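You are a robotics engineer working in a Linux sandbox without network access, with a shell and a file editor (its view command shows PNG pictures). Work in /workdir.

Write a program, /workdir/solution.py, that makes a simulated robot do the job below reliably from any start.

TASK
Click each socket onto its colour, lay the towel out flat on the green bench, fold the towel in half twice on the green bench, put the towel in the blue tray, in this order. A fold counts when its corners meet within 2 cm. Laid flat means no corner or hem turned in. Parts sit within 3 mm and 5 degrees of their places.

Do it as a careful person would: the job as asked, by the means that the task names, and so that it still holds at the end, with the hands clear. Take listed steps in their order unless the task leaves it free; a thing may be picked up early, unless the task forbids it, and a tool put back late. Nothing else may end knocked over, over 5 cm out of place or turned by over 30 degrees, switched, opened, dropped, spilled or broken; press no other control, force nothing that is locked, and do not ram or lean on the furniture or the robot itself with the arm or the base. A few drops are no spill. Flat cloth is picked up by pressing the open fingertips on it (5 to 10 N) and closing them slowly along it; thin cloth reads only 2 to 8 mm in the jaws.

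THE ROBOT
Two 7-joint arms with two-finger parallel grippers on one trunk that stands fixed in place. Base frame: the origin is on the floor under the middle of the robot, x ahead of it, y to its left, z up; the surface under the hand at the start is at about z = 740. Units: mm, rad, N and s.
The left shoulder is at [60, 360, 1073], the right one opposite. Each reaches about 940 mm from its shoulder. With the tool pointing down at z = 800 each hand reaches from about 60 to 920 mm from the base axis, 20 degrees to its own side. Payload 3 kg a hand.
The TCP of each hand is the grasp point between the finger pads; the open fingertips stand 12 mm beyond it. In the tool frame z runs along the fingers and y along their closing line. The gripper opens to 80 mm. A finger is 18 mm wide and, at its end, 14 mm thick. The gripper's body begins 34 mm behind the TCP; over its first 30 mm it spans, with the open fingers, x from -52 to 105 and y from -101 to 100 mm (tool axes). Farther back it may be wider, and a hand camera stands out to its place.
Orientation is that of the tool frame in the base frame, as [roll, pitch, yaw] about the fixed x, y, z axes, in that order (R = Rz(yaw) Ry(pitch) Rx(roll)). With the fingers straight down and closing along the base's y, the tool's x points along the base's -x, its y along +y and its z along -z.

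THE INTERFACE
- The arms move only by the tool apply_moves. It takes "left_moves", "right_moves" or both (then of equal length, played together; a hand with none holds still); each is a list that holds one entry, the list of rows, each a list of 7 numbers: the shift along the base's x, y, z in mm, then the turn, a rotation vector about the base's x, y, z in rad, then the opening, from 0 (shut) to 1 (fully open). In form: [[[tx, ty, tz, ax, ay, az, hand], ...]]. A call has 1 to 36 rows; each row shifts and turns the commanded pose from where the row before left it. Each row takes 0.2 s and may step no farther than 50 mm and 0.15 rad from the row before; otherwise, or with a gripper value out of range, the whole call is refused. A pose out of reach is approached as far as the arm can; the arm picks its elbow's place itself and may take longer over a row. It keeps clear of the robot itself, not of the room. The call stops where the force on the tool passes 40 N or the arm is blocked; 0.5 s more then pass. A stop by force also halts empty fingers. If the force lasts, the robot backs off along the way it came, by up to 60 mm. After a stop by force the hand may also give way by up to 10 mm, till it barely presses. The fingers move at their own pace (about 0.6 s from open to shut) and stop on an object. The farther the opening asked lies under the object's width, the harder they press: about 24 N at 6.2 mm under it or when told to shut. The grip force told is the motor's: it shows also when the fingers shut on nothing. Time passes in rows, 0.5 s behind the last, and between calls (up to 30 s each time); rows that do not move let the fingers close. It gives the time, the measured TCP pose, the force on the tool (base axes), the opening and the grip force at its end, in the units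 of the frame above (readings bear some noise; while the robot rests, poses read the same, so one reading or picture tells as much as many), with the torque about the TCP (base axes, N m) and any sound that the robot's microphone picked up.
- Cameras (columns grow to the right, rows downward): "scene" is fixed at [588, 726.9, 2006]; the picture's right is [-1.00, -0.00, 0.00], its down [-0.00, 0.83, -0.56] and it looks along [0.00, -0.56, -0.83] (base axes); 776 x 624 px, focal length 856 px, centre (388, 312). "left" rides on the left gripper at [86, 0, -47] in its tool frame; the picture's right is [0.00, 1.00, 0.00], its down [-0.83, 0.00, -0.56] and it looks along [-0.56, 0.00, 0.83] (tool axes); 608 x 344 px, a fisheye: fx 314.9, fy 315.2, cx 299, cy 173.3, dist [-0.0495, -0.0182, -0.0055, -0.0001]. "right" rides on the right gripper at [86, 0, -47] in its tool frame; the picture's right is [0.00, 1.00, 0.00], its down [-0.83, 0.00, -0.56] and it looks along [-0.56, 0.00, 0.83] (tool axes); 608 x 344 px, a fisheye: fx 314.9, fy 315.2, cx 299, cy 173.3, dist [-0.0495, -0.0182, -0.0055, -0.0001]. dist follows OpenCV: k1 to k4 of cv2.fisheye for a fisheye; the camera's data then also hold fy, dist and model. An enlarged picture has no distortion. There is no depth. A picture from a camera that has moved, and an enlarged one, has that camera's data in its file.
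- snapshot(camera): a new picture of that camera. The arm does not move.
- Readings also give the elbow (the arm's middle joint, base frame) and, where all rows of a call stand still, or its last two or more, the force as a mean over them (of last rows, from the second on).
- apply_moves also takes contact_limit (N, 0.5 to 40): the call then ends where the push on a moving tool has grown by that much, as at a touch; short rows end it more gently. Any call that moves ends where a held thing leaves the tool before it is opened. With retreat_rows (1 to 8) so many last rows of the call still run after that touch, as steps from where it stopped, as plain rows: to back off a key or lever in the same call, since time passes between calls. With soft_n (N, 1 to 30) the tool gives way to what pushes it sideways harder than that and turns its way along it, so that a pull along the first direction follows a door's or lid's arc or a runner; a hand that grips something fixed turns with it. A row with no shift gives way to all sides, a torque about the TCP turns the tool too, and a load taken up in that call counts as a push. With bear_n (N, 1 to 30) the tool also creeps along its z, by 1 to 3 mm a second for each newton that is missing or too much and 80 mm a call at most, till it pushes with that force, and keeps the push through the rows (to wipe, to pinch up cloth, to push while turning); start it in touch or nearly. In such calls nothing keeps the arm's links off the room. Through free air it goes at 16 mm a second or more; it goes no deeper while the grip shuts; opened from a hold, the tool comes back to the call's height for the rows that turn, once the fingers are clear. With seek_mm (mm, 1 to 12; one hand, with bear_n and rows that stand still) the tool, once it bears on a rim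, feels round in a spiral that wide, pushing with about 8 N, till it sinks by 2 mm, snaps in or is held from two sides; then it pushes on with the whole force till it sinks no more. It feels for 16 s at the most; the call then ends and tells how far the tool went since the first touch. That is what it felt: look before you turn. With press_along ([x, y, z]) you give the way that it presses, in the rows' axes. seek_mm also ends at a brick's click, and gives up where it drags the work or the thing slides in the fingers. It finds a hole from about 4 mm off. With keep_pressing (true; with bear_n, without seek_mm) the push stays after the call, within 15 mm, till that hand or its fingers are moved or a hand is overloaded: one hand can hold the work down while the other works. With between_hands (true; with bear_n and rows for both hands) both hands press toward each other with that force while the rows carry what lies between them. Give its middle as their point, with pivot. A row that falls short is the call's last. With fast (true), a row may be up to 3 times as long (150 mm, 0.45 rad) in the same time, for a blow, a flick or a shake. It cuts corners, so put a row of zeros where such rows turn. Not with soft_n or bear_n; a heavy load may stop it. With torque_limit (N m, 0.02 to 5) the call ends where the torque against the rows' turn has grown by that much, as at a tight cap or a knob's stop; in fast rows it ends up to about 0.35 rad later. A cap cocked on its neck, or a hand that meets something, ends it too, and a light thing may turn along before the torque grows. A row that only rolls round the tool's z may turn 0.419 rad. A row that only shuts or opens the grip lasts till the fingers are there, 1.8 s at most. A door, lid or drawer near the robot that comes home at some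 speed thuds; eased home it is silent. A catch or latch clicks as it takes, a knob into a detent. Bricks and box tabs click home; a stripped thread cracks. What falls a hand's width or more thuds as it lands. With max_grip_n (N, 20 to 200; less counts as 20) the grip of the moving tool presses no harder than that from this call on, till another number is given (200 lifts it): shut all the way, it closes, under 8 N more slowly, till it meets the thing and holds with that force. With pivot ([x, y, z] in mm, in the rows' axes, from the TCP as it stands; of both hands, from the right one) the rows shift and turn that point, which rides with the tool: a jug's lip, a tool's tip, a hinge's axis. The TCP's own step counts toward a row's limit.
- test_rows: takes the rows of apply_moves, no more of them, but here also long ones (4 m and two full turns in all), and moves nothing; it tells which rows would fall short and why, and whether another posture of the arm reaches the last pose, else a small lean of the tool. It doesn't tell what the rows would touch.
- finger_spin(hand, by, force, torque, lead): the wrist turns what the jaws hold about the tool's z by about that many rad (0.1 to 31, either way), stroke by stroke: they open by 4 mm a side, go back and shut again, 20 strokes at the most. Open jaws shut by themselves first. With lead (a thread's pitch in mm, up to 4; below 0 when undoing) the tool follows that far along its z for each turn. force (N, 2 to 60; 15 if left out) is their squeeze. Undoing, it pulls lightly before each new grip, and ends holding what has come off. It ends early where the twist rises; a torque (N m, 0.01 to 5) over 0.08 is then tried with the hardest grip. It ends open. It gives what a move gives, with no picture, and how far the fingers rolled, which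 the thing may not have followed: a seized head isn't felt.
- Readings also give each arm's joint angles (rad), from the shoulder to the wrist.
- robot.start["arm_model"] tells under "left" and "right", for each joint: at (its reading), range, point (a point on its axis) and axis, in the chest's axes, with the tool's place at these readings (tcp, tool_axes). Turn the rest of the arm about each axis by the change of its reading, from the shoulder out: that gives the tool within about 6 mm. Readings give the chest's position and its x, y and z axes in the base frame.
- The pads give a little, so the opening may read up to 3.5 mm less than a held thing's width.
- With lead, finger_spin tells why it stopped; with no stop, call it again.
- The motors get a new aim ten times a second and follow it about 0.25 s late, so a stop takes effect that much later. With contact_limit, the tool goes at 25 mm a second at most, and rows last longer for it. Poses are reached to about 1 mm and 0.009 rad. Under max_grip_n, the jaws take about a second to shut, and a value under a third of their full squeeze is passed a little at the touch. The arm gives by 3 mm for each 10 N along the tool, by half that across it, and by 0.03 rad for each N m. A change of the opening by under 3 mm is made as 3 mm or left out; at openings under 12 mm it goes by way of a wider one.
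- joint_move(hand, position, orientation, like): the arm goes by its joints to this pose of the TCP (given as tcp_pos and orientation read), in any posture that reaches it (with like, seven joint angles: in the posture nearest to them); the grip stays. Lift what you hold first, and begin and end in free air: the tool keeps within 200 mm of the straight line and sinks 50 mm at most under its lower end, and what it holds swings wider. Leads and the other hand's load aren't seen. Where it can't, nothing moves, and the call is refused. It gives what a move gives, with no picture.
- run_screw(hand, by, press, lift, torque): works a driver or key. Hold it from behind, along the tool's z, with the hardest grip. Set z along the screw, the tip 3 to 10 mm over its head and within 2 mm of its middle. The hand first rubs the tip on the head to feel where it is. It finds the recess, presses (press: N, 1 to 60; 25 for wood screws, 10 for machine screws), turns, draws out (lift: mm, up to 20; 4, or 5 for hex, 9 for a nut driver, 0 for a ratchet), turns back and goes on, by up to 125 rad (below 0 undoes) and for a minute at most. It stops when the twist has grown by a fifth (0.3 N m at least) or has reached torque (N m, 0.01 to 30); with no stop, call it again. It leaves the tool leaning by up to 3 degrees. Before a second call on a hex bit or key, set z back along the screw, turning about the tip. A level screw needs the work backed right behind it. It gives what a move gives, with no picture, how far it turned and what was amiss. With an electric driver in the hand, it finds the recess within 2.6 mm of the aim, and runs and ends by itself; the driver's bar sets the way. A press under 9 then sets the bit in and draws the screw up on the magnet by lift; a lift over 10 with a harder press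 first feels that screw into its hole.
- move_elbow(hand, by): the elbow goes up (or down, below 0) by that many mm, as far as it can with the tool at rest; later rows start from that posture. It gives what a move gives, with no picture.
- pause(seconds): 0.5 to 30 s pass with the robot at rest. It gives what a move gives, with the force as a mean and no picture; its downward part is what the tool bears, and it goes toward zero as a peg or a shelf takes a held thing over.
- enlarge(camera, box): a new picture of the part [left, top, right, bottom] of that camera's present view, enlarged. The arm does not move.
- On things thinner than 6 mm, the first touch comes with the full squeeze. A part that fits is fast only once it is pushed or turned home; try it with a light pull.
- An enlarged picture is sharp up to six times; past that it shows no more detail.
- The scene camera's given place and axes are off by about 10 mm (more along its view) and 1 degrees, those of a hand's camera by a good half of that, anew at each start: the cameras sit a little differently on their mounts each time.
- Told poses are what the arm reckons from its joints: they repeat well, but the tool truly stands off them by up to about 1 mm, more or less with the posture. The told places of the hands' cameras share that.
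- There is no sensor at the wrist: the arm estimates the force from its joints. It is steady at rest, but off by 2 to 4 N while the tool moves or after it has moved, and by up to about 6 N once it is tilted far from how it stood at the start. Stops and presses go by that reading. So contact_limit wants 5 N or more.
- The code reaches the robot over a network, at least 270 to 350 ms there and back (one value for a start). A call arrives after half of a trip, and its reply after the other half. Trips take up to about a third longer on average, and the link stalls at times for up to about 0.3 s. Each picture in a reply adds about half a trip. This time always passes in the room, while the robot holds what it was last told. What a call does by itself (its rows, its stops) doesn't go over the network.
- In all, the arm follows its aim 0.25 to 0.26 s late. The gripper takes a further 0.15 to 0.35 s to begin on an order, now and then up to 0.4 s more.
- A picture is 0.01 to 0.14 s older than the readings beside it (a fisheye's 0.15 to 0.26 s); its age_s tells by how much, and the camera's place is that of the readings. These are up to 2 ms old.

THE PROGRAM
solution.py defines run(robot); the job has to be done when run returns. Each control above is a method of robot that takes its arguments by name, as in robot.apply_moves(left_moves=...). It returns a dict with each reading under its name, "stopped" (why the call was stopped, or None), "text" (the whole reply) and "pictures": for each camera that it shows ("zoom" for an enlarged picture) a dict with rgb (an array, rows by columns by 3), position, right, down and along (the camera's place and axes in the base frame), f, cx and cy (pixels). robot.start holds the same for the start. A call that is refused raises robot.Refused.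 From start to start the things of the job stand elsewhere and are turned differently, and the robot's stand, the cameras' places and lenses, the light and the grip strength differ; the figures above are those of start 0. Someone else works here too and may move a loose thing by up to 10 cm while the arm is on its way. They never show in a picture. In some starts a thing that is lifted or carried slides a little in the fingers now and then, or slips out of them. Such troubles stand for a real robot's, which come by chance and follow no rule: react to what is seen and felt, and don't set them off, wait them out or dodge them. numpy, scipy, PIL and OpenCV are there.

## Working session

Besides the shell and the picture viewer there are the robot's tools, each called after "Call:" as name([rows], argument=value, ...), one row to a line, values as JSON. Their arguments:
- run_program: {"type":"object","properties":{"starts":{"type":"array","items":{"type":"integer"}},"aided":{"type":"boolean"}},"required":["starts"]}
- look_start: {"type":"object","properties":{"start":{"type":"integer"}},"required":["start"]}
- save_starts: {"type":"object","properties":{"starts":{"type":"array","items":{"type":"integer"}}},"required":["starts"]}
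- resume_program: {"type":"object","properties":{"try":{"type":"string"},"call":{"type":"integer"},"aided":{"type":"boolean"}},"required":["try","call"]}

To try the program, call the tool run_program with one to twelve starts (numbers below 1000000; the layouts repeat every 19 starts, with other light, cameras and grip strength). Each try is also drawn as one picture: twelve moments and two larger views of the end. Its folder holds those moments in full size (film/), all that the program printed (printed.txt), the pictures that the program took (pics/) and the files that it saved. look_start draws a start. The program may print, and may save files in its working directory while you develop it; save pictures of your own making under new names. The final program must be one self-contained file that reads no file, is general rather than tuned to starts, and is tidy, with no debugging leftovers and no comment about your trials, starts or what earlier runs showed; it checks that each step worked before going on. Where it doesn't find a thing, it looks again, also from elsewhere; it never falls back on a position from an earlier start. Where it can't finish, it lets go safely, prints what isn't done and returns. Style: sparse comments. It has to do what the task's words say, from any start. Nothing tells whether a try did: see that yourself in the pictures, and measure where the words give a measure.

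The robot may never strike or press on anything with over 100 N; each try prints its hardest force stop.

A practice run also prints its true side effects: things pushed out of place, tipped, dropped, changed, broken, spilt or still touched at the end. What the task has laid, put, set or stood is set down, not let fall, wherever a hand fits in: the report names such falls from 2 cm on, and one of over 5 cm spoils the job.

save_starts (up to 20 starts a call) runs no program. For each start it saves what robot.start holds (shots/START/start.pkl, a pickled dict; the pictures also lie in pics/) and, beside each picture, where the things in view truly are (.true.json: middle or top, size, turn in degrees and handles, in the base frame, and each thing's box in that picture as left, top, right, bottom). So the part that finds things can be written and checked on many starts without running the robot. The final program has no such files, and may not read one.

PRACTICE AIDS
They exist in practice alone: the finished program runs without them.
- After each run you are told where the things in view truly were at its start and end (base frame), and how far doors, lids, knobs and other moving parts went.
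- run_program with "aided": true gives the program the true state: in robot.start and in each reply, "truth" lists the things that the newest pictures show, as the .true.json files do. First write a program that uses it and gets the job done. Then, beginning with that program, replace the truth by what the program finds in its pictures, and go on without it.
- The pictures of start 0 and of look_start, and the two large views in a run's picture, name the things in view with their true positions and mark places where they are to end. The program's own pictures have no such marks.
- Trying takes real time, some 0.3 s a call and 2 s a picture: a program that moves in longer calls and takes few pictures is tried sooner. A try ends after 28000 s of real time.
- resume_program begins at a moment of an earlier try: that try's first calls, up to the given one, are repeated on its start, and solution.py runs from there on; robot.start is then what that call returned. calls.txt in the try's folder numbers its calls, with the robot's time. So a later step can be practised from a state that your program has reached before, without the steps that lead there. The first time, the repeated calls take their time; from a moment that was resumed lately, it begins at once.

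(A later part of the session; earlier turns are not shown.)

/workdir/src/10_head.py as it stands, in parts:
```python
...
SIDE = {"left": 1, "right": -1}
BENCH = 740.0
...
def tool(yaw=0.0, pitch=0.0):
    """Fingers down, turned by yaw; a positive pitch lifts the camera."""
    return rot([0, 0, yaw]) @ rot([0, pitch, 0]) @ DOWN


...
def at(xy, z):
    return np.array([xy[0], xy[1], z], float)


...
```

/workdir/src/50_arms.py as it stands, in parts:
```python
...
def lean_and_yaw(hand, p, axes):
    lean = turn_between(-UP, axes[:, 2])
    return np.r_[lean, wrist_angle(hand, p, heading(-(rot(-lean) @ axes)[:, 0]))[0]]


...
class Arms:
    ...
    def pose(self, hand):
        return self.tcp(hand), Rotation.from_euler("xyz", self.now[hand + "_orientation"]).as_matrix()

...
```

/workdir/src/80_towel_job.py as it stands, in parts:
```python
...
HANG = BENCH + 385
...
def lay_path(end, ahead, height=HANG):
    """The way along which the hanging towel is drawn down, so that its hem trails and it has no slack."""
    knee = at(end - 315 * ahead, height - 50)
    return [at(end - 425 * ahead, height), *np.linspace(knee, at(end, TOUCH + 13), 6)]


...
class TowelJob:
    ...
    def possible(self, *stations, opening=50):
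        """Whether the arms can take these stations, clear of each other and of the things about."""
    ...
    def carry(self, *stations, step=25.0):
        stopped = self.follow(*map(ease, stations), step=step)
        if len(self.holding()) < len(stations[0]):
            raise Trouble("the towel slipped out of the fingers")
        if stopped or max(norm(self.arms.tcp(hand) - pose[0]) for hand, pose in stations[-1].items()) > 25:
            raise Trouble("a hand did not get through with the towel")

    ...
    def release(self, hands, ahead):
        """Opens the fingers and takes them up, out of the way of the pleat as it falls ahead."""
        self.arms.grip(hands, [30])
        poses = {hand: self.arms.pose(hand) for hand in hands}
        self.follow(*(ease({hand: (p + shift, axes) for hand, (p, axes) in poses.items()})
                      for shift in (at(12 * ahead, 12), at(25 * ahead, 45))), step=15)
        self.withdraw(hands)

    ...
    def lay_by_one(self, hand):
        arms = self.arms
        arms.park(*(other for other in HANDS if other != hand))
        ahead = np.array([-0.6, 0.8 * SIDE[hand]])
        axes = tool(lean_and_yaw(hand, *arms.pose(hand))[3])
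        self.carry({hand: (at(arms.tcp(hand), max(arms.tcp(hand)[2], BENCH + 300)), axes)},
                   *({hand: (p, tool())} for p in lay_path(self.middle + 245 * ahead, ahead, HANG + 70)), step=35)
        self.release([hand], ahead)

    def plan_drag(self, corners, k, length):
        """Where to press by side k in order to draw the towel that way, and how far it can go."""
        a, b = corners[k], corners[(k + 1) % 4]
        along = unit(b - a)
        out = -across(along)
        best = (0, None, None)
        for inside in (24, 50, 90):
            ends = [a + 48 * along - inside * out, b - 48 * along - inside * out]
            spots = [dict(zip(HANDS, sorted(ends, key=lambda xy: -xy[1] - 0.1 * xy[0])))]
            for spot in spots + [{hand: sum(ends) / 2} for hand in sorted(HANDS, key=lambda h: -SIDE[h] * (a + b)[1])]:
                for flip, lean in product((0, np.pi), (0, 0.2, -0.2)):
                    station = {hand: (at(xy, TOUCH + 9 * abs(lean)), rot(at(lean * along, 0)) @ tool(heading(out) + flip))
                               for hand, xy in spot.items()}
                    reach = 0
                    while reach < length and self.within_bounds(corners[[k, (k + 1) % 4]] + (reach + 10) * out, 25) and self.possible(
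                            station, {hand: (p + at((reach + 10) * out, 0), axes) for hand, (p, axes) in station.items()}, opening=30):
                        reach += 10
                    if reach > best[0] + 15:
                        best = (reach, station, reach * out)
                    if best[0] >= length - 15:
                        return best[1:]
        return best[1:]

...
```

```bash
cd /workdir && cat src/70_cloth.py src/75_tray.py dev/x11.py dev/xt.py dev/build.sh dev/dry.py dev/brief.sh
```

```text
# ---------------------------------------------------------------- seeing the towel

CLOTH = BENCH + 1.5
TOWEL = 372.0


def cloth_evidence(rgb):
    """Positive on the red towel, negative on the green bench and the blue tray."""
    r, g, b = np.moveaxis(rgb, -1, 0)
    red = np.clip((r - np.maximum(g, b)) / (r + g + 12) / 0.08, -1, 1)
    return np.where(red > 0, red * ramp((g - b) / (np.abs(r - b) + 6), 0.45, 0.3), red)


def largest_part(mask):
    outlines = cv2.findContours(np.uint8(mask), cv2.RETR_EXTERNAL, cv2.CHAIN_APPROX_NONE)[0]
    return max(outlines, key=cv2.contourArea)[:, 0] if outlines else np.zeros((1, 2), np.int32)


def even_outline(points):
    """A closed outline, anticlockwise and smoothed, with a point to each mm."""
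    points = gaussian_filter1d(points, 1.5, axis=0, mode="wrap")
    if cv2.contourArea(np.float32(points), True) < 0:
        points = points[::-1]
    points = np.r_[points, points[:1]]
    run = np.r_[0, np.cumsum(np.linalg.norm(np.diff(points, axis=0), axis=1))]
    return np.column_stack([np.interp(np.arange(0, run[-1] + 1e-9), run, points[:, k]) for k in (0, 1)])


class Tip:
    """A place where the towel sticks out; crisp is the chance that it is one of the towel's own corners."""

    def __init__(self, outline, k, crisp):
        self.outline, self.xy, self.crisp = np.roll(outline, -k, 0), outline[k], crisp

    def beside(self, run):
        """The outline's point so far anticlockwise from the tip, and the way out of the towel there."""
        return self.outline[run], -across(unit(self.outline[run + 14] - self.outline[run - 14]))


class Towel:
    """The towel's footprint: what all views agree that it covers."""

    def __init__(self, views, middle, left_out=(), z=CLOTH):
        self.grid = grid = Grid(middle - 400, middle + 400, 1.0)
        self.maps = [view.flatten(grid, z) for view in views]
        self.evidence = np.array([np.where(free > 0.9, cloth_evidence(rgb), 0) for rgb, free in self.maps])
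        covered = (self.evidence > 0.5).any(0) & ~(self.evidence < 0).any(0)
        for outline in left_out:
            covered &= ~grid.paint(outline)
        self.outline = even_outline(grid.place(largest_part(cv2.morphologyEx(np.uint8(covered), cv2.MORPH_OPEN, disc(1)))))
        self.mask = grid.paint(self.outline)
        self.share = self.mask.sum() / TOWEL ** 2
        self.middle = grid.xy[self.mask].mean(0)
        if self.share > 0.05:
            self.measure_lift()
            self.fit_sides()

    def measure_lift(self):
        """How far the views differ along the outline: little at a flat hem, more at a fold."""
        along = unit(np.roll(self.outline, -4, 0) - np.roll(self.outline, 4, 0))
        beyond = self.outline[:, None] - across(along.T).T[:, None] * np.arange(0.5, 14)[:, None]
        column, row = np.moveaxis(np.clip(np.round(self.grid.pixel(beyond)).astype(int), 0, len(self.mask) - 1), -1, 0)
        self.lift = np.sort((self.evidence[:, row, column] > 0).sum(2), axis=0)[-2]

    def fit_sides(self):
        """Fits four straight sides; side k runs anticlockwise from corner k to the next."""
        middle, size, degrees = cv2.minAreaRect(np.float32(self.outline))
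        rough = Rectangle(middle, np.radians(degrees), np.array(size) / 2).outline()
        ways = unit(np.roll(rough, -1, 0) - rough)
        self.nearest = np.array([(self.outline - c) @ across(w) for c, w in zip(rough, ways)]).argmin(0)
        lines = []
        for k in range(4):
            points = self.outline[self.nearest == k]
            points = points if len(points) > 20 else np.linspace(rough[k], rough[(k + 1) % 4], 9)
            vx, vy, x, y = cv2.fitLine(np.float32(points), cv2.DIST_L1, 0, 0.01, 0.01).ravel()
            along = np.array([vx, vy]) * np.sign(ways[k] @ [vx, vy])
            lines.append((-across(along), np.array([x, y])) if along @ ways[k] > 0.9 else (-across(ways[k]), rough[k]))
        self.normals = np.array([normal for normal, _ in lines], float)
        offsets = np.array([normal @ point for normal, point in lines])
        self.corners = np.array([np.linalg.solve(self.normals[[k - 1, k]], offsets[[k - 1, k]]) for k in range(4)])
        self.lengths = np.linalg.norm(np.roll(self.corners, -1, 0) - self.corners, axis=1)
        self.gaps = np.linalg.norm(self.corners[:, None] - self.outline, axis=2).min(1)
        astray = np.abs(self.outline @ self.normals.T - offsets).min(1)
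        astray *= np.linalg.norm(self.corners[:, None] - self.outline, axis=2).min(0) > 45
        self.astray = np.array([astray[self.nearest == k].max(initial=0) for k in range(4)])

    def facing(self, direction):
        """The side that looks most nearly this way."""
        return int((self.normals @ direction).argmax())

    def on_side(self, k, shift=0.0):
        """The outline's point at the middle of a side, or so far anticlockwise from it."""
        k %= 4
        along = across(self.normals[k])
        aim = (self.corners[k] + self.corners[(k + 1) % 4]) / 2 + shift * along
        near = self.outline[np.argsort(np.linalg.norm(self.outline - aim, axis=1))[:25]]
        return aim + self.normals[k] * np.median((near - aim) @ self.normals[k])

    def is_oblong(self, k, length, breadth, slack, gap):
        """Whether it is a clean rectangle whose side k has this length."""
        return (np.abs(np.roll(self.lengths, -k) - [length, breadth] * 2).max() < slack
                and max(self.gaps.max(), self.astray.max()) < gap)

    def tips(self):
        def angles(reach):
            ahead, behind = (np.roll(self.outline, n, 0) - self.outline for n in (-reach, reach))
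            return (np.arctan2(behind[:, 1], behind[:, 0]) - np.arctan2(ahead[:, 1], ahead[:, 0])) % (2 * np.pi)

        close, angle, wide = angles(8), angles(22), angles(45)
        found = []
        for k in np.flatnonzero((angle == minimum_filter1d(angle, 41, mode="wrap")) & (angle < 2.6)):
            lift = max(self.lift.take(k + side * np.arange(6, 41), mode="wrap").mean() for side in (-1, 1))
            odds = 3.8 - 2.8 * max(close[k] - 1.9, 0) - 1.1 * abs(wide[k] - 1.6) - 1.6 * np.log1p(lift)
            found.append(Tip(self.outline, k, 1 / (1 + np.exp(-odds))))
        return found

    def still_at(self, view, xy):
        """Whether a new picture shows the outline round a place as it was."""
        rgb, free = view.flatten(self.grid, CLOTH)
        seen = (free > 0.9) & (np.linalg.norm(self.grid.xy - xy, axis=2) < 50)
        evidence = cloth_evidence(rgb[seen])
        return np.where(self.mask[seen], evidence < -0.3, evidence > 0.3).sum() < 0.1 * seen.sum() + 50


# ---------------------------------------------------------------- the tray

TRAY = np.array([130.0, 130.0])
RIM = BENCH + 30


class Tray:
    """The tray, which the right hand slides aside for the towel's sake and later back."""

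    def __init__(self, arms):
        self.arms = arms
        self.place = None
        self.moved, self.turned = np.zeros(2), 0.0

    def overlook(self, xy, yaw=0.9, pitch=0.4, radius=520):
        arms = self.arms
        p, axes = arms.viewpoint("right", at(xy, BENCH), yaw, pitch, 430)
        arms.move({"right": [(at(arms.tcp("right"), max(arms.tcp("right")[2], BENCH + 150)),), (p, axes, 80)]})
        return arms.look("right", at(xy, BENCH), radius)

    def find(self, xy):
        for shift in ((0, 0), (0, -200), (200, 0), (0, 300)):
            spot = np.array(xy) + shift
            for _ in range(3):
                view = self.overlook(spot)
                grid = Grid(spot - 420, spot + 420, 3.0)
                rgb, free = view.flatten(grid, RIM)
                place, score = grid.find_rectangle((likeness(rgb, 5) - bench_likeness(rgb)) * free, TRAY,
                                                   np.radians(np.arange(-45, 45, 1.0)))
                note("tray", place.middle, place.angle * 57.3, score)
                if score < 0.22:
                    break
                if norm(place.middle - spot) < 90 and score > 0.35:
                    self.place = place
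                    return view
                spot = place.middle
        raise Trouble("the tray was not found")

    def slide(self, shift, turn):
        """Slides it, then looks how far it went; tries again if that is not near enough."""
        arms = self.arms
        goal = self.moved + shift, self.turned + turn
        for _ in range(4):
            shift, turn, before = goal[0] - self.moved, goal[1] - self.turned, self.place
            if norm(shift) < 15 and abs(turn) < 0.12:
                return
            try:
                held = self.pull(shift, turn)
            except Trouble as trouble:
                note("TROUBLE", trouble)
                held = False
            arms.grip(["right"], [26])
            arms.rise("right", RIM + 100)
            self.find(before.middle + held * shift)
            arms.straighten("right")
            if held:
                self.moved = self.moved + self.place.middle - before.middle
                self.turned += turn + wrap(4 * (self.place.angle - before.angle - turn)) / 4
        raise Trouble("the tray could not be slid into place")

    def pull(self, shift, turn):
        """Takes the tray by a wall and pulls it along; tells whether the wall was in the fingers."""
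        arms, place = self.arms, self.place
        paths = []
        for normal, side in product(np.r_[place.axes.T, -place.axes.T], (1, -1)):
            arm, yaw = at(normal * (TRAY[0] - 2), 0), heading(normal) + side * np.pi / 2
            paths.append([(at(place.middle + t * shift, RIM - 6) + rot(t * t * turn * UP) @ arm, tool(yaw + t * t * turn))
                          for t in np.linspace(0, 1, 6)])
        path = min(paths, key=lambda path: max(abs(skeleton("right", *pose)[1] - 500) / 50
                                               + wrist_angle("right", pose[0], lean_and_yaw("right", *pose)[3])[1] for pose in path))
        p, axes = path[0]
        arms.go("right", (p + 120 * UP, axes, 26), (p + 30 * UP,))
        if arms.move({"right": (p,)}, step=5, contact_limit=9):
            return False
        arms.grip(["right"], [0] * 3)
        note("wall", arms.width("right"))
        if arms.width("right") < 0.8:
            return False
        arms.move({"right": [(p + UP, axes) for p, axes in path[1:]]}, step=15)
        return True
def run(robot):
    arms=Arms(robot); sj=SocketJob(arms); sj.find_rail(); sj.calibrate()
    job=TowelJob(arms,sj.rail,sj.board); job.variant=int(abs(arms.mounts['left'][0])*1e5)
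    try:
        job.make_room()
        job.put_in_tray(job.fold_again(job.fold_once(job.lay_flat())))
    except Trouble as e: note('TROUBLE',e); print(e); job.let_go()
    job.return_tray(); arms.park(*HANDS)
def towel_truth(job):
    t=[t for t in (job.arms.robot.truth or []) if t['name']=='towel']
    return t[0] if t else None
def truth(job,towel=None):
    t=towel_truth(job)
    if not t: return ''
    C=np.array(t['own_corners']); D=np.linalg.norm(C[:,None]-C,axis=2)
    return 'open %.2f z %s d %s'%(t['lies_open'],(C[:,2]-740).astype(int).tolist(),[int(D[i,j]) for i,j in ((0,1),(1,2),(2,3),(3,0),(0,2),(1,3))])
def label(job,tip):
    t=towel_truth(job)
    if not t: return ''
    d=np.linalg.norm(np.array(t['own_corners'])[:,:2]-tip.xy,axis=1); return '%d:%d'%(d.argmin(),d.min())
STYLES=((15,15,1.571,40),(13,13,-0.785,44))
def STYLE(job,towel):
    return STYLES[int(job.variant%2)] if towel.share>0.45 else STYLES[1]
#!/bin/bash
# build.sh [experiment.py] -> development build with hooks;  build.sh final -> clean file
cd /workdir
if [ "$1" = final ]; then cat src/[0-9]*.py | grep -v '^ *note(' > solution.py; else cat src/[0-9]*.py $1 dev/hooks.py > solution.py; fi
python3 -c "import ast;ast.parse(open('solution.py').read())" && wc -l solution.py
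exec(open('/workdir/dev/mock.py').read())
log=[]
def note(*a): log.append(a)
for n in map(int,sys.argv[1:] or range(19)):
    job=make_job(n); print('layout',n,job.middle,job.near_edge,round(job.left_limit),job.tray.place.middle)
    def survey(poly):
        def f():
            job.views_round0(job.middle,350); return painted(poly)
        return f
    for off,ang in (((0,0),0),((20,0),0.1),((-20,0),-0.1)):
      try:
        sq=Rectangle(job.middle+off,ang,[187,187]).outline(); T=painted(sq)
        job.spread(T,False); job.spread(T,True); job.survey=survey(sq); job.survey(); log.clear()
        for k in range(0):
            st,sh=job.plan_drag(T.corners,k,80); print('   drag',np.round(T.normals[k]),st and list(st),sh if sh is None else round(norm(sh)),end=';')
        job.smooth(T,[])
        for k in range(4):
            log.clear(); job.sweep(T,k)
            if not log: print('   no sweep',T.corners[k])
        job.survey=survey(Rectangle(job.middle+[10,0]+off,heading(FIRST_LAY)+ang/2,[93,187]).outline()); S=job.fold_once(T)
        job.survey=survey(Rectangle(job.middle+[-40,40]+off,heading(SECOND_LAY),[93,93]).outline()); P=job.fold_again(S)
        job.put_in_tray(P)
      except Trouble as e: print('   TROUBLE',off,e,[l[0] for l in log][-1:]); job.let_go()
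#!/bin/bash
cd /workdir; for d in runs/$1; do [ -f $d/log.txt ] || continue; echo "== $d"; grep -E '^(##|pinched|STATE|TROUBLE|taut|MOVED|hangs|spine|IN TRAY|Trace|[A-Z][A-Z]+ )|blocked' $d/log.txt | sed -E 's/\.[0-9]([],])/\1/g; s/, /,/g' | cut -c1-${2:-150}; done
```

```bash
cd /workdir && python3 - <<'E'
import re
p='src/80_towel_job.py'; s=open(p).read()
old=s[s.index("        ahead = np.array([-0.6, 0.8 * SIDE[hand]])"):s.index("    def plan_drag")]
new='''        for ahead in map(way, SIDE[hand] * np.radians([127, 145, 165, 20])):
            down = [{hand: (p, tool())} for p in lay_path(self.middle + 235 * ahead, ahead, HANG + 70)]
            if self.possible(*map(ease, down)):
                break
        here, axes = arms.pose(hand)
        self.carry({hand: (at(here, max(here[2], BENCH + 300)), tool(lean_and_yaw(hand, here, axes)[3]))}, *down, step=35)
        self.release([hand], ahead)

'''
s=s.replace(old,new); open(p,'w').write(s)
E
cat dev/mock.py; python3 dev/dry.py 2 7 12 16 2>&1 | tail -20
```

```text
exec(open('/workdir/dev/ld.py').read()); exec(open('/workdir/dev/xt.py').read())
sys.path.insert(0,'/workdir/dev'); import layouts
class Fake:
    class Refused(Exception): pass
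    truth=None
    def __init__(s,n):
        s.start=pickle.load(open(f'/workdir/shots/{n}/start.pkl','rb')); s.now=dict(s.start); s.calls=0; s.rows=0; s.worst=999; s.verbose=False
    def apply_moves(s,**kw):
        s.calls+=1; now=dict(s.now); n=len(next(v for k,v in kw.items() if 'moves' in k)[0]); s.rows+=n
        assert 1<=n<=36
        P={h:[np.array(now[h+'_tcp_pos'],float),Rotation.from_euler('xyz',now[h+'_orientation']).as_matrix()] for h in HANDS}
        for i in range(n):
            for h in HANDS:
                if h+'_moves' in kw:
                    r=np.array(kw[h+'_moves'][0][i]); assert len(kw[h+'_moves'][0])==n and norm(r[:3])<=50 and norm(r[3:6])<=0.15 and 0<=r[6]<=1,r
                    P[h]=[P[h][0]+r[:3],rot(r[3:6])@P[h][1]]; now[h+'_gripper_width']=max(80*r[6],2.4); now[h+'_grip_force']=30
                    if not 215<skeleton(h,*P[h])[1]<710 and sys._getframe(3).f_code.co_name not in ('travel','views_round'): print('   !reach',h,P[h][0],round(skeleton(h,*P[h])[1]),sys._getframe(3).f_code.co_name,sys._getframe(4).f_code.co_name)
            a=arms_apart(P)
            if a<20: print('   !apart',round(a),P['left'][0],P['right'][0],sys._getframe(3).f_code.co_name,sys._getframe(4).f_code.co_name)
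            if kw.get('contact_limit')==5 and norm(P['left'][0]-P['right'][0])>340: break
        for h in HANDS:
            now[h+'_tcp_pos']=P[h][0].tolist(); now[h+'_orientation']=Rotation.from_matrix(P[h][1]).as_euler('xyz').tolist()
        now['stopped']=None; s.now=now; return now
    def pause(s,**k): return s.now
class Paint:
    name='x'
    def __init__(s,poly): s.poly=poly
    def flatten(s,grid,z):
        return np.where(grid.paint(s.poly)[...,None],[150.,40,40],[60.,110,70]),np.ones(grid.shape)
def painted(poly): return Towel([Paint(poly)]*2,np.mean(poly,0))
def make_job(n):
    d=layouts.things(n); arms=Arms(Fake(n)); arms.straighten=lambda h:None
    r=d['socket rail']; b=d['socket board']; t=d['blue tray']; g=d['green bench']
    rail=Rail(at(r['centre'],PAD_LEVEL),rot([0,0,np.radians(r['yaw']+90)])); board=Rectangle(b['centre'][:2],np.radians(b['yaw']+90),[170,90])
    job=TowelJob(arms,rail,board); job.variant=0; job.near_edge=g['top'][0]-405-5
    job.tray.place=Rectangle([job.middle[0]+20,min(job.left_limit-645,t['centre'][1])],0,TRAY); job.tray.find=lambda xy:None
    job.check_unmoved=lambda *a:True; job.check_in_tray=lambda:None; arms.look=lambda *a:Paint(None)
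    job.views_round0=job.views_round
    return job
layout 2 [ 540.   -239.92] 260.0 22 [ 560.   -622.92]
layout 7 [ 572.   -158.05] 360.0 104 [ 592.   -541.05]
layout 12 [572. -32.] 360.0 230 [ 592. -415.]
layout 16 [540.   -99.28] 260.0 163 [ 560.   -482.28]
```

```bash
cd /workdir && cat dev/xt.py dev/x11.py > dev/t.py; dev/build.sh dev/t.py
```

```text
1944 solution.py
```

Call:
run_program(starts=[4,13,9,16,7,2], aided=true)

```text
start 4: the program ran to its end; ended at 497 s after 212 calls; force stops 0; side effects: none; picture: runs/037_start4/film.png
truly, at the start (base frame, mm): socket rail middle [569.0, 243.0, 763.0], turned -87.0 degrees; banded socket middle [532.0, 304.0, 768.0], turned 173.0 degrees; banded socket middle [628.0, 431.0, 748.0], turned 1.0 degrees; banded socket middle [425.0, 311.0, 768.0], turned -70.0 degrees; banded socket middle [446.0, 351.0, 768.0], turned -159.0 degrees; banded socket middle [721.0, 376.0, 768.0], turned -176.0 degrees; banded socket middle [406.0, 359.0, 768.0], turned -88.0 degrees; banded socket middle [606.0, 336.0, 768.0], turned -67.0 degrees; banded socket middle [547.0, 383.0, 768.0], turned 80.0 degrees; towel middle [607.0, -27.0, 760.0], its own corners [[644.0, -54.0, 741.0], [656.0, 58.0, 755.0], [557.0, 36.0, 741.0], [592.0, -166.0, 741.0]], 25% lying open; green bench top [770.0, -10.0, 740.0], turned -90.0 degrees; towel tray top [612.0, -366.0, 744.0], turned -97.0 degrees; socket board middle [566.0, 301.0, 746.0], turned -87.0 degrees; blue tray middle [612.0, -366.0, 755.0], turned -97.0 degrees
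truly, at the end (base frame, mm): socket rail middle [569.0, 243.0, 763.0], turned -87.0 degrees; banded socket middle [532.0, 304.0, 768.0], turned 173.0 degrees; banded socket middle [628.0, 431.0, 748.0], turned 1.0 degrees; banded socket middle [425.0, 311.0, 768.0], turned -70.0 degrees; banded socket middle [446.0, 351.0, 768.0], turned -159.0 degrees; banded socket middle [721.0, 376.0, 768.0], turned -176.0 degrees; banded socket middle [406.0, 359.0, 768.0], turned -88.0 degrees; banded socket middle [606.0, 336.0, 768.0], turned -67.0 degrees; banded socket middle [547.0, 383.0, 768.0], turned 80.0 degrees; towel middle [613.0, -368.0, 749.0], its own corners [[692.0, -291.0, 745.0], [683.0, -290.0, 763.0], [724.0, -292.0, 766.0], [716.0, -298.0, 763.0]], 25% lying open; green bench top [770.0, -10.0, 740.0], turned -90.0 degrees; towel tray top [610.0, -363.0, 744.0], turned -97.0 degrees; blue tray middle [610.0, -363.0, 755.0], turned -97.0 degrees; socket board middle [566.0, 301.0, 746.0], turned -87.0 degrees

start 13: the program ran to its end; ended at 520 s after 224 calls; force stops 2, the hardest at 40 N; side effects: shop towel on the floor; picture: runs/037_start13/film.png
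truly, at the start (base frame, mm): socket rail middle [567.0, 266.0, 763.0], turned -88.0 degrees; banded socket middle [473.0, 328.0, 768.0], turned -43.0 degrees; banded socket middle [581.0, 314.0, 768.0], turned -178.0 degrees; banded socket middle [732.0, 360.0, 768.0], turned -90.0 degrees; banded socket middle [666.0, 349.0, 768.0], turned 136.0 degrees; banded socket middle [592.0, 442.0, 750.0], turned -162.0 degrees; banded socket middle [548.0, 406.0, 768.0], turned 83.0 degrees; banded socket middle [673.0, 403.0, 768.0], turned -176.0 degrees; banded socket middle [487.0, 453.0, 754.0], turned -169.0 degrees; towel middle [610.0, -14.0, 761.0], its own corners [[638.0, -51.0, 741.0], [716.0, 42.0, 744.0], [564.0, 52.0, 741.0], [540.0, -132.0, 741.0]], 26% lying open; green bench top [770.0, -10.0, 740.0], turned -90.0 degrees; towel tray top [568.0, -329.0, 744.0], turned -104.0 degrees; blue tray middle [568.0, -329.0, 755.0], turned -104.0 degrees; socket board middle [565.0, 324.0, 746.0], turned -88.0 degrees
truly, at the end (base frame, mm): socket rail middle [567.0, 266.0, 763.0], turned -88.0 degrees; banded socket middle [473.0, 328.0, 768.0], turned -43.0 degrees; banded socket middle [581.0, 314.0, 768.0], turned -178.0 degrees; banded socket middle [732.0, 360.0, 768.0], turned -90.0 degrees; banded socket middle [666.0, 349.0, 768.0], turned 136.0 degrees; banded socket middle [592.0, 442.0, 750.0], turned -162.0 degrees; banded socket middle [548.0, 406.0, 768.0], turned 83.0 degrees; banded socket middle [673.0, 403.0, 768.0], turned -176.0 degrees; banded socket middle [487.0, 453.0, 754.0], turned -169.0 degrees; towel middle [317.0, -59.0, 13.0], its own corners [[303.0, -289.0, 1.0], [264.0, 10.0, 1.0], [352.0, 177.0, 1.0], [371.0, -158.0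, 1.0]], 36% lying open; green bench top [770.0, -10.0, 740.0], turned -90.0 degrees; towel tray top [567.0, -329.0, 744.0], turned -104.0 degrees; blue tray middle [567.0, -329.0, 755.0], turned -104.0 degrees; socket board middle [565.0, 324.0, 746.0], turned -88.0 degrees
the towel was not found

start 9: the program ran to its end; ended at 543 s after 234 calls; force stops 0; side effects: none; picture: runs/037_start9/film.png
truly, at the start (base frame, mm): socket rail middle [515.0, 162.0, 763.0], turned -90.0 degrees; banded socket middle [601.0, 255.0, 768.0], turned -66.0 degrees; banded socket middle [554.0, 277.0, 768.0], turned -36.0 degrees; banded socket middle [400.0, 320.0, 756.0], turned -65.0 degrees; banded socket middle [564.0, 229.0, 768.0], turned 78.0 degrees; banded socket middle [351.0, 224.0, 768.0], turned -71.0 degrees; banded socket middle [345.0, 343.0, 752.0], turned 11.0 degrees; banded socket middle [349.0, 269.0, 768.0], turned -40.0 degrees; banded socket middle [439.0, 229.0, 768.0], turned 147.0 degrees; towel middle [526.0, -78.0, 761.0], its own corners [[551.0, -105.0, 741.0], [603.0, -2.0, 745.0], [491.0, -9.0, 741.0], [490.0, -202.0, 741.0]], 22% lying open; green bench top [720.0, -110.0, 740.0], turned -90.0 degrees; towel tray top [498.0, -428.0, 744.0], turned -95.0 degrees; socket board middle [515.0, 220.0, 746.0], turned -90.0 degrees; blue tray middle [498.0, -428.0, 755.0], turned -95.0 degrees
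truly, at the end (base frame, mm): socket rail middle [515.0, 162.0, 763.0], turned -90.0 degrees; banded socket middle [601.0, 255.0, 768.0], turned -66.0 degrees; banded socket middle [554.0, 277.0, 768.0], turned -36.0 degrees; banded socket middle [400.0, 320.0, 756.0], turned -65.0 degrees; banded socket middle [564.0, 229.0, 768.0], turned 78.0 degrees; banded socket middle [351.0, 224.0, 768.0], turned -71.0 degrees; banded socket middle [345.0, 343.0, 752.0], turned 11.0 degrees; banded socket middle [349.0, 269.0, 768.0], turned -40.0 degrees; banded socket middle [439.0, 229.0, 768.0], turned 147.0 degrees; towel middle [541.0, -143.0, 742.0], its own corners [[429.0, 23.0, 742.0], [455.0, 46.0, 752.0], [755.0, -164.0, 747.0], [731.0, -191.0, 743.0]], 56% lying open; green bench top [720.0, -110.0, 740.0], turned -90.0 degrees; towel tray top [495.0, -426.0, 744.0], turned -95.0 degrees; blue tray middle [495.0, -426.0, 755.0], turned -95.0 degrees
the first fold is not neat

start 16: the program ran to its end; ended at 675 s after 299 calls; force stops 0; side effects: none; picture: runs/037_start16/film.png
truly, at the start (base frame, mm): socket rail middle [451.0, 213.0, 763.0], turned -96.0 degrees; banded socket middle [380.0, 306.0, 768.0], turned -164.0 degrees; banded socket middle [608.0, 268.0, 768.0], turned -11.0 degrees; banded socket middle [325.0, 352.0, 768.0], turned -96.0 degrees; banded socket middle [609.0, 310.0, 768.0], turned 142.0 degrees; banded socket middle [543.0, 289.0, 768.0], turned 20.0 degrees; banded socket middle [323.0, 314.0, 768.0], turned 6.0 degrees; banded socket middle [421.0, 290.0, 768.0], turned -106.0 degrees; banded socket middle [517.0, 354.0, 768.0], turned -153.0 degrees; towel middle [513.0, -98.0, 762.0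], its own corners [[547.0, -104.0, 741.0], [577.0, 9.0, 744.0], [474.0, -20.0, 741.0], [498.0, -249.0, 741.0]], 26% lying open; green bench top [670.0, -60.0, 740.0], turned -90.0 degrees; towel tray top [472.0, -396.0, 744.0], turned -115.0 degrees; socket board middle [457.0, 270.0, 746.0], turned -96.0 degrees
truly, at the end (base frame, mm): socket rail middle [451.0, 213.0, 763.0], turned -96.0 degrees; banded socket middle [380.0, 306.0, 768.0], turned -164.0 degrees; banded socket middle [608.0, 268.0, 768.0], turned -11.0 degrees; banded socket middle [325.0, 352.0, 768.0], turned -96.0 degrees; banded socket middle [609.0, 310.0, 768.0], turned 142.0 degrees; banded socket middle [543.0, 289.0, 768.0], turned 20.0 degrees; banded socket middle [323.0, 314.0, 768.0], turned 6.0 degrees; banded socket middle [421.0, 290.0, 768.0], turned -106.0 degrees; banded socket middle [517.0, 354.0, 768.0], turned -153.0 degrees; towel middle [543.0, -106.0, 743.0], its own corners [[428.0, 59.0, 743.0], [453.0, 84.0, 749.0], [734.0, -157.0, 741.0], [720.0, -155.0, 744.0]], 51% lying open; green bench top [670.0, -60.0, 740.0], turned -90.0 degrees; towel tray top [468.0, -394.0, 744.0], turned -115.0 degrees; blue tray middle [468.0, -394.0, 755.0], turned -115.0 degrees; socket board middle [457.0, 270.0, 746.0], turned -96.0 degrees
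the first fold is not neat

start 7: the program ran to its end; ended at 686 s after 291 calls; force stops 0; side effects: none; picture: runs/037_start7/film.png
truly, at the start (base frame, mm): socket rail middle [557.0, 156.0, 763.0], turned -97.0 degrees; banded socket middle [556.0, 210.0, 768.0], turned 107.0 degrees; banded socket middle [682.0, 209.0, 768.0], turned -20.0 degrees; banded socket middle [636.0, 276.0, 768.0], turned 40.0 degrees; banded socket middle [676.0, 288.0, 768.0], turned -67.0 degrees; banded socket middle [722.0, 249.0, 768.0], turned -139.0 degrees; banded socket middle [627.0, 209.0, 768.0], turned -10.0 degrees; banded socket middle [399.0, 252.0, 768.0], turned -150.0 degrees; banded socket middle [548.0, 288.0, 768.0], turned 127.0 degrees; towel middle [534.0, -50.0, 761.0], its own corners [[547.0, -87.0, 741.0], [635.0, -8.0, 742.0], [557.0, 22.0, 741.0], [451.0, -161.0, 743.0]], 21% lying open; green bench top [770.0, -110.0, 740.0], turned -90.0 degrees; towel tray top [578.0, -475.0, 744.0], turned -117.0 degrees; socket board middle [565.0, 214.0, 746.0], turned -97.0 degrees; blue tray middle [578.0, -475.0, 755.0], turned -117.0 degrees
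truly, at the end (base frame, mm): socket rail middle [557.0, 156.0, 763.0], turned -97.0 degrees; banded socket middle [556.0, 210.0, 768.0], turned 107.0 degrees; banded socket middle [682.0, 209.0, 768.0], turned -20.0 degrees; banded socket middle [636.0, 276.0, 768.0], turned 40.0 degrees; banded socket middle [676.0, 288.0, 768.0], turned -67.0 degrees; banded socket middle [722.0, 249.0, 768.0], turned -139.0 degrees; banded socket middle [627.0, 209.0, 768.0], turned -10.0 degrees; banded socket middle [399.0, 252.0, 768.0], turned -150.0 degrees; banded socket middle [548.0, 288.0, 768.0], turned 127.0 degrees; towel middle [556.0, -166.0, 743.0], its own corners [[743.0, -347.0, 741.0], [700.0, -6.0, 741.0], [365.0, 11.0, 741.0], [408.0, -358.0, 741.0]], 93% lying open; green bench top [770.0, -110.0, 740.0], turned -90.0 degrees; towel tray top [578.0, -476.0, 744.0], turned -117.0 degrees; blue tray middle [578.0, -476.0, 755.0], turned -117.0 degrees
the towel would not lie flat

start 2: the program ran to its end; ended at 782 s after 305 calls; force stops 0; side effects: none; picture: runs/037_start2/film.png
truly, at the start (base frame, mm): socket rail middle [572.0, 67.0, 762.0], turned -97.0 degrees; banded socket middle [508.0, 159.0, 768.0], turned -169.0 degrees; banded socket middle [552.0, 249.0, 768.0], turned 40.0 degrees; banded socket middle [368.0, 245.0, 768.0], turned -154.0 degrees; banded socket middle [513.0, 227.0, 768.0], turned 58.0 degrees; banded socket middle [471.0, 163.0, 768.0], turned -65.0 degrees; banded socket middle [306.0, 188.0, 768.0], turned -114.0 degrees; banded socket middle [423.0, 287.0, 753.0], turned -1.0 degrees; banded socket middle [363.0, 138.0, 768.0], turned 154.0 degrees; towel middle [466.0, -168.0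, 760.0], its own corners [[490.0, -194.0, 741.0], [544.0, -95.0, 750.0], [424.0, -86.0, 741.0], [405.0, -312.0, 769.0]], 28% lying open; green bench top [670.0, -160.0, 740.0], turned -90.0 degrees; towel tray top [447.0, -415.0, 744.0], turned -91.0 degrees; socket board middle [469.0, 167.0, 746.0], turned -91.0 degrees; blue tray middle [447.0, -415.0, 755.0], turned -91.0 degrees
truly, at the end (base frame, mm): socket rail middle [572.0, 67.0, 762.0], turned -97.0 degrees; banded socket middle [508.0, 159.0, 768.0], turned -169.0 degrees; banded socket middle [552.0, 249.0, 768.0], turned 40.0 degrees; banded socket middle [368.0, 245.0, 768.0], turned -154.0 degrees; banded socket middle [513.0, 227.0, 768.0], turned 58.0 degrees; banded socket middle [471.0, 163.0, 768.0], turned -65.0 degrees; banded socket middle [306.0, 188.0, 768.0], turned -114.0 degrees; banded socket middle [423.0, 287.0, 753.0], turned -1.0 degrees; banded socket middle [363.0, 138.0, 768.0], turned 154.0 degrees; towel middle [549.0, -234.0, 746.0], its own corners [[752.0, -302.0, 741.0], [468.0, -60.0, 744.0], [421.0, -70.0, 741.0], [737.0, -268.0, 743.0]], 45% lying open; green bench top [670.0, -160.0, 740.0], turned -90.0 degrees; towel tray top [447.0, -415.0, 744.0], turned -91.0 degrees; blue tray middle [447.0, -415.0, 755.0], turned -91.0 degrees
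the first fold is not neat
```

```bash
cd /workdir; dev/brief.sh '037_start4' 170; dev/brief.sh '037_start9' 170;  dev/brief.sh '037_start16' 170
```

```text
== runs/037_start4
STATE 0.24 open 0.25 z [1,15,1,1] d [113,102,205,123,125,233] [205,184,192,157] [14,37,11,24] [12,13,16,12]
## spread 1 (([616,87] 0.39 1:49) ([593,-164] 0.92 3:1))
pinched (3.00 13.50)
TROUBLE the towel slipped out of the fingers
STATE 0.39 open 0.41 z [2,-85,19,1] d [264,231,155,111,47,371] [152,318,172,370] [15,4,25,38] [6,8,28,27]
## spread 1 (([332,3] 0.17 1:51) ([685,-78] 0.70 3:20))
pinched (2.40 2.40)
taut 385.70 (2.40 2.10)
STATE 0.70 open 0.70 z [1,1,1,1] d [206,312,330,242,221,448] [359,362,382,367] [59,13,7,169] [42,1,129,129]
## spread 1 (([795,55] 0.01 1:141) ([750,-308] 0.66 3:0))
pinched (4.20 3.00)
taut 305.60 (3.90 2.10)
STATE 0.66 open 0.66 z [1,1,1,1] d [179,299,370,276,275,451] [318,376,258,360] [17,7,10,123] [10,1,94,63]
## spread -1 (([438,-53] 0.89 2:1) ([753,-248] 0.66 3:2))
pinched (2.70 3.00)
taut 279.20 (2.70 2.10)
STATE 0.99 open 0.98 z [1,14,6,1] d [363,365,355,372,513,516] [361,371,374,369] [2,1,8,13] [3.06,1.94,3.71,1.07]
FAULTS [0,0,0,1.33] [0,0,0,0] [-5,8,5,-8]
## sweep left [765,101] 13.33
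STATE 0.99 open 0.98 z [1,11,6,1] d [368,369,355,371,513,521] [362,370,375,371] [3,1,7,8] [2.84,1,3.75,1.13]
FAULTS [0,0,0,0] [0,0,0,0] [-5,8,5,-9]
## fold 1
pinched (2.70 3.90)
hangs (2.70 2.70) v050_fold open 0.10 z [42,41,3,1] d [370,43,369,48,372,373]
STATE 0.50 open 0.51 z [5,12,3,1] d [364,37,369,6,364,369] [188,377,179,374] [5,1,0,2] [0,6,0,12]
## fold 2
pinched (7.50 3.60)
hangs (7.20 3.60) v059_fold open 0.06 z [27,24,22,21] d [47,41,9,40,46,32]
STATE 0.25 open 0.26 z [1,18,22,19] d [27,37,14,28,41,29] [194,184,182,184] [10,3,7,6] [1,0,0,4]
## tow
spine 15.00
IN TRAY 0.24 open 0.25 z [5,23,26,23] d [19,41,11,31,39,33] [198,173,171,182] [2,3,7,2] [0.66,2.04,3.49,2.68] -30.00
== runs/037_start9
STATE 0.21 open 0.22 z [1,5,1,1] d [115,112,193,114,113,229] [189,182,197,101] [2,20,12,4] [25,7,14,15]
## by one right [489,-200] 0.87 3:1
pinched (2.50)
STATE 0.41 open 0.43 z [12,1,1,1] d [146,294,207,304,151,442] [411,100,380,220] [114,22,24,16] [59,8,20,74]
## spread -1 (([717,-83] 0.89 1:3) ([422,-102] 0.77 2:36))
pinched (2.50 12.40)
taut 246.51 (1.90 2.50)
STATE 0.65 open 0.66 z [1,1,1,3] d [259,330,336,243,468,344] [314,315,256,320] [13,13,22,2] [3,5,14,19]
## spread -1 (([401,11] 0.56 1:2) ([319,-304] 0.59 2:2))
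pinched (3.70 2.50)
taut 231.32 (3.40 2.50)
STATE 0.81 open 0.80 z [2,1,1,1] d [336,283,373,318,486,441] [315,313,374,346] [9,1,8,5] [12,13,1,2]
FAULTS [0,0,0,0] [37,23,34,19] [23,12,-22,-7]
## drag 2 134.50 (right) [9,-99]
## drag 0 83.04 (right) [-19,87]
STATE 0.92 open 0.91 z [1,1,1,1] d [359,346,370,317,493,493] [365,348,372,339] [1,8,7,4] [5,5,1,2]
FAULTS [0,0,0,0] [20,16,20,0] [22,31,-23,-31]
## drag 3 104.28 (left right) [109,12]
## drag 1 89.07 (left right) [-89,-8]
STATE 0.97 open 0.95 z [1,1,1,1] d [368,363,376,332,503,514] [373,357,377,348] [0,6,4,4] [9,3,1,1]
FAULTS [0,0,0,0] [15,0,11,0] [29,13,-29,-13]
## drag 2 119.01 (right) [9,-89]
## drag 0 70.79 (right) [-6,79]
STATE 0.99 open 0.97 z [1,1,1,1] d [370,365,371,329,497,518] [370,381,372,350] [1,14,5,4] [6,2,1,1]
FAULTS [0,2.43,0,0] [0,0,0,0] [25,10,-25,-10]
## sweep left [326,70] 14.43
STATE 0.99 open 0.97 z [1,1,1,1] d [370,366,371,329,497,518] [370,380,372,351] [1,13,4,4] [5,2,1,1]
FAULTS [0,0,0,0] [0,0,0,0] [25,10,-26,-10]
## drag 3 81.15 (left right) [89,9]
## drag 1 91.48 (left right) [-99,-9]
STATE 1.00 open 0.98 z [1,1,1,1] d [372,365,376,334,502,521] [372,375,377,356] [5,11,3,4] [5,2,1,1]
FAULTS [0,0,0,0] [1.19,0,0,0] [26,20,-27,-20]
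## drag 2 102.94 (right) [7,-79]
## drag 0 62.26 (right) [-3,69]
STATE 1.02 open 1.00 z [1,1,1,1] d [376,366,371,369,528,521] [373,376,371,376] [5,8,4,4] [2.33,2.77,1,1.48]
FAULTS [0,0,0,0] [0,0,0,0] [21,14,-21,-14]
## fold 1
pinched (2.50 2.50)
hangs (2.50 2.50) v065_fold open 0.07 z [38,1,1,40] d [37,368,39,368,374,366]
STATE 0.56 open 0.56 z [2,12,7,3] d [36,366,36,370,375,363] [203,379,205,375] [8,3,5,2] [0.78,0.96,0.93,2.64]
TROUBLE the first fold is not neat
== runs/037_start16
STATE 0.24 open 0.26 z [1,4,1,1] d [116,107,230,153,111,269] [234,159,242,126] [13,25,8,14] [13,6,17,12]
## spread 1 (([529,19] 0.29 1:48) ([496,-248] 0.78 3:1))
pinched (2.50 3.20)
taut 315.50 (2.50 2.20)
STATE 0.44 open 0.45 z [1,2,6,1] d [325,338,287,317,37,383] [119,414,267,407] [3,61,131,2] [48,70,83,34]
## spread -1 (([723,85] 0.49 1:6) ([458,-120] 0.82 0:17))
pinched (1.80 6.80)
taut 290.00 (1.80 2.90)
STATE 0.83 open 0.83 z [1,32,1,1] d [216,355,336,372,478,423] [289,334,370,379] [7,8,14,6] [3,20,5,2]
FAULTS [0,0,2.34,0] [7,61,7,34] [2,40,4,-42]
## drag 3 154.44 (left right) [158,21]
## drag 1 122.95 (right) [-129,14]
STATE 0.94 open 0.94 z [1,1,1,1] d [332,371,333,368,493,502] [354,368,354,364] [2,1,4,4] [2.04,1.25,2.05,1.65]
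FAULTS [0,0,0,0] [6,10,0,9] [31,25,-32,-25]
## drag 2 107.55 (right) [7,-79]
## drag 0 58.29 (left) [-4,59]
STATE 0.93 open 0.92 z [1,1,1,1] d [334,368,329,373,495,500] [344,369,344,373] [0.46,1.26,3.32,2.66] [2,2,2,6]
FAULTS [0,0,0,0] [0,24,0,19] [13,29,-13,-29]
## drag 3 127.35 (left right) [129,14]
## drag 1 110.00 (left right) [-119,-13]
STATE 0.95 open 0.95 z [1,1,1,1] d [339,368,337,372,500,503] [356,366,357,370] [2,1,2,4] [1.57,2.56,1.45,1.11]
FAULTS [0,0,0,0] [0,7,0,7] [15,17,-14,-17]
## drag 3 102.73 (left right) [109,12]
## drag 1 102.40 (left right) [-109,-11]
STATE 0.96 open 0.95 z [1,1,1,1] d [338,369,336,372,499,503] [356,368,357,371] [1,0,1,4] [1,2.61,1.42,0.98]
FAULTS [0,0,0,0] [0,6,0,6] [15,16,-14,-16]
## drag 2 86.91 (right) [6,-59]
## drag 0 55.16 (left) [-6,59]
STATE 0.94 open 0.93 z [1,1,1,1] d [336,371,331,374,499,501] [346,370,348,373] [1.05,1.22,2.12,3.17] [2,2,1,5]
FAULTS [0,0,0,0] [0,16,0,16] [15,20,-15,-20]
## drag 3 114.48 (left right) [119,13]
## drag 1 109.95 (left right) [-109,-11]
STATE 0.96 open 0.95 z [1,1,1,1] d [339,369,338,372,501,504] [356,367,357,371] [1,1,1,4] [1.44,2.46,1.43,1.31]
FAULTS [0,0,0,0] [0,7,0,7] [17,11,-17,-11]
## drag 2 89.99 (right) [6,-69]
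## drag 0 62.40 (left) [-6,69]
STATE 0.94 open 0.93 z [1,1,1,1] d [336,371,331,375,500,501] [347,370,348,373] [0.79,1.71,1.83,2.68] [1,2,1,5]
## spread -1 (([330,85] 0.60 1:5) ([367,-278] 0.74 2:0))
pinched (2.20 2.90)
taut 279.00 (2.20 2.90)
STATE 0.97 open 0.97 z [1,1,11,1] d [375,348,319,349,520,460] [375,356,370,371] [3,9,3,38] [1,2,4,20]
FAULTS [0,0,0,26] [0,0,0,11] [9,-5,-10,5]
## drag 1 74.41 (left right) [-70,-1]
## drag 3 74.29 (left right) [80,-0]
STATE 1.01 open 1.00 z [1,1,3,1] d [376,366,359,359,529,502] [375,366,377,372] [2,4,0,18] [2.01,3.36,1.76,1.88]
FAULTS [0,0,0,6] [0,0,0,0] [6,-16,-6,16]
## sweep right [752,-267] 18.48
STATE 1.01 open 1.00 z [1,1,3,1] d [375,366,360,360,529,504] [375,366,377,373] [2,3,0,18] [1.87,3.38,1.85,1.74]
FAULTS [0,0,0,6] [0,0,0,0] [5,-17,-5,17]
## drag 2 77.98 (right) [1,-60]
## drag 0 64.66 (left) [-3,69]
STATE 1.01 open 1.00 z [1,1,2,1] d [374,367,355,360,528,501] [371,372,371,375] [3,7,0,16] [2,4,1,1]
FAULTS [0,0,0,0] [0,0,0,0] [16,-18,-17,18]
## fold 1
pinched (2.50 3.20)
hangs (2.50 2.20) v081_fold open 0.12 z [39,5,1,39] d [40,367,47,367,382,354]
STATE 0.49 open 0.51 z [3,9,1,4] d [35,370,14,362,374,358] [199,378,160,373] [5,3,5,1] [0,1,1,12]
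TROUBLE the first fold is not neat
```

```bash
cd /workdir && cat dev/sv.py; python3 dev/sv.py 037_start4,037_start9,037_start16 260 7
```

```text
exec(open('/workdir/dev/ld.py').read())
# sv.py run[,run..] [size] [cols] : all surveys of these runs
ims=[]; size=int(sys.argv[2]) if len(sys.argv)>2 else 250; cols=int(sys.argv[3]) if len(sys.argv)>3 else 6
for pat in sys.argv[1].split(','):
  for d in sorted(glob.glob('/workdir/runs/'+pat+'*')):
    r=os.path.basename(d)
    for vs in surveys(r)[1:]:
        T=towel_of(vs); ims.append(draw(T,1,r=240,text='%s %s %.2f'%(r.split('start')[1],os.path.basename(vs[0].name)[:4],T.share)))
montage(ims,cols,size)
```

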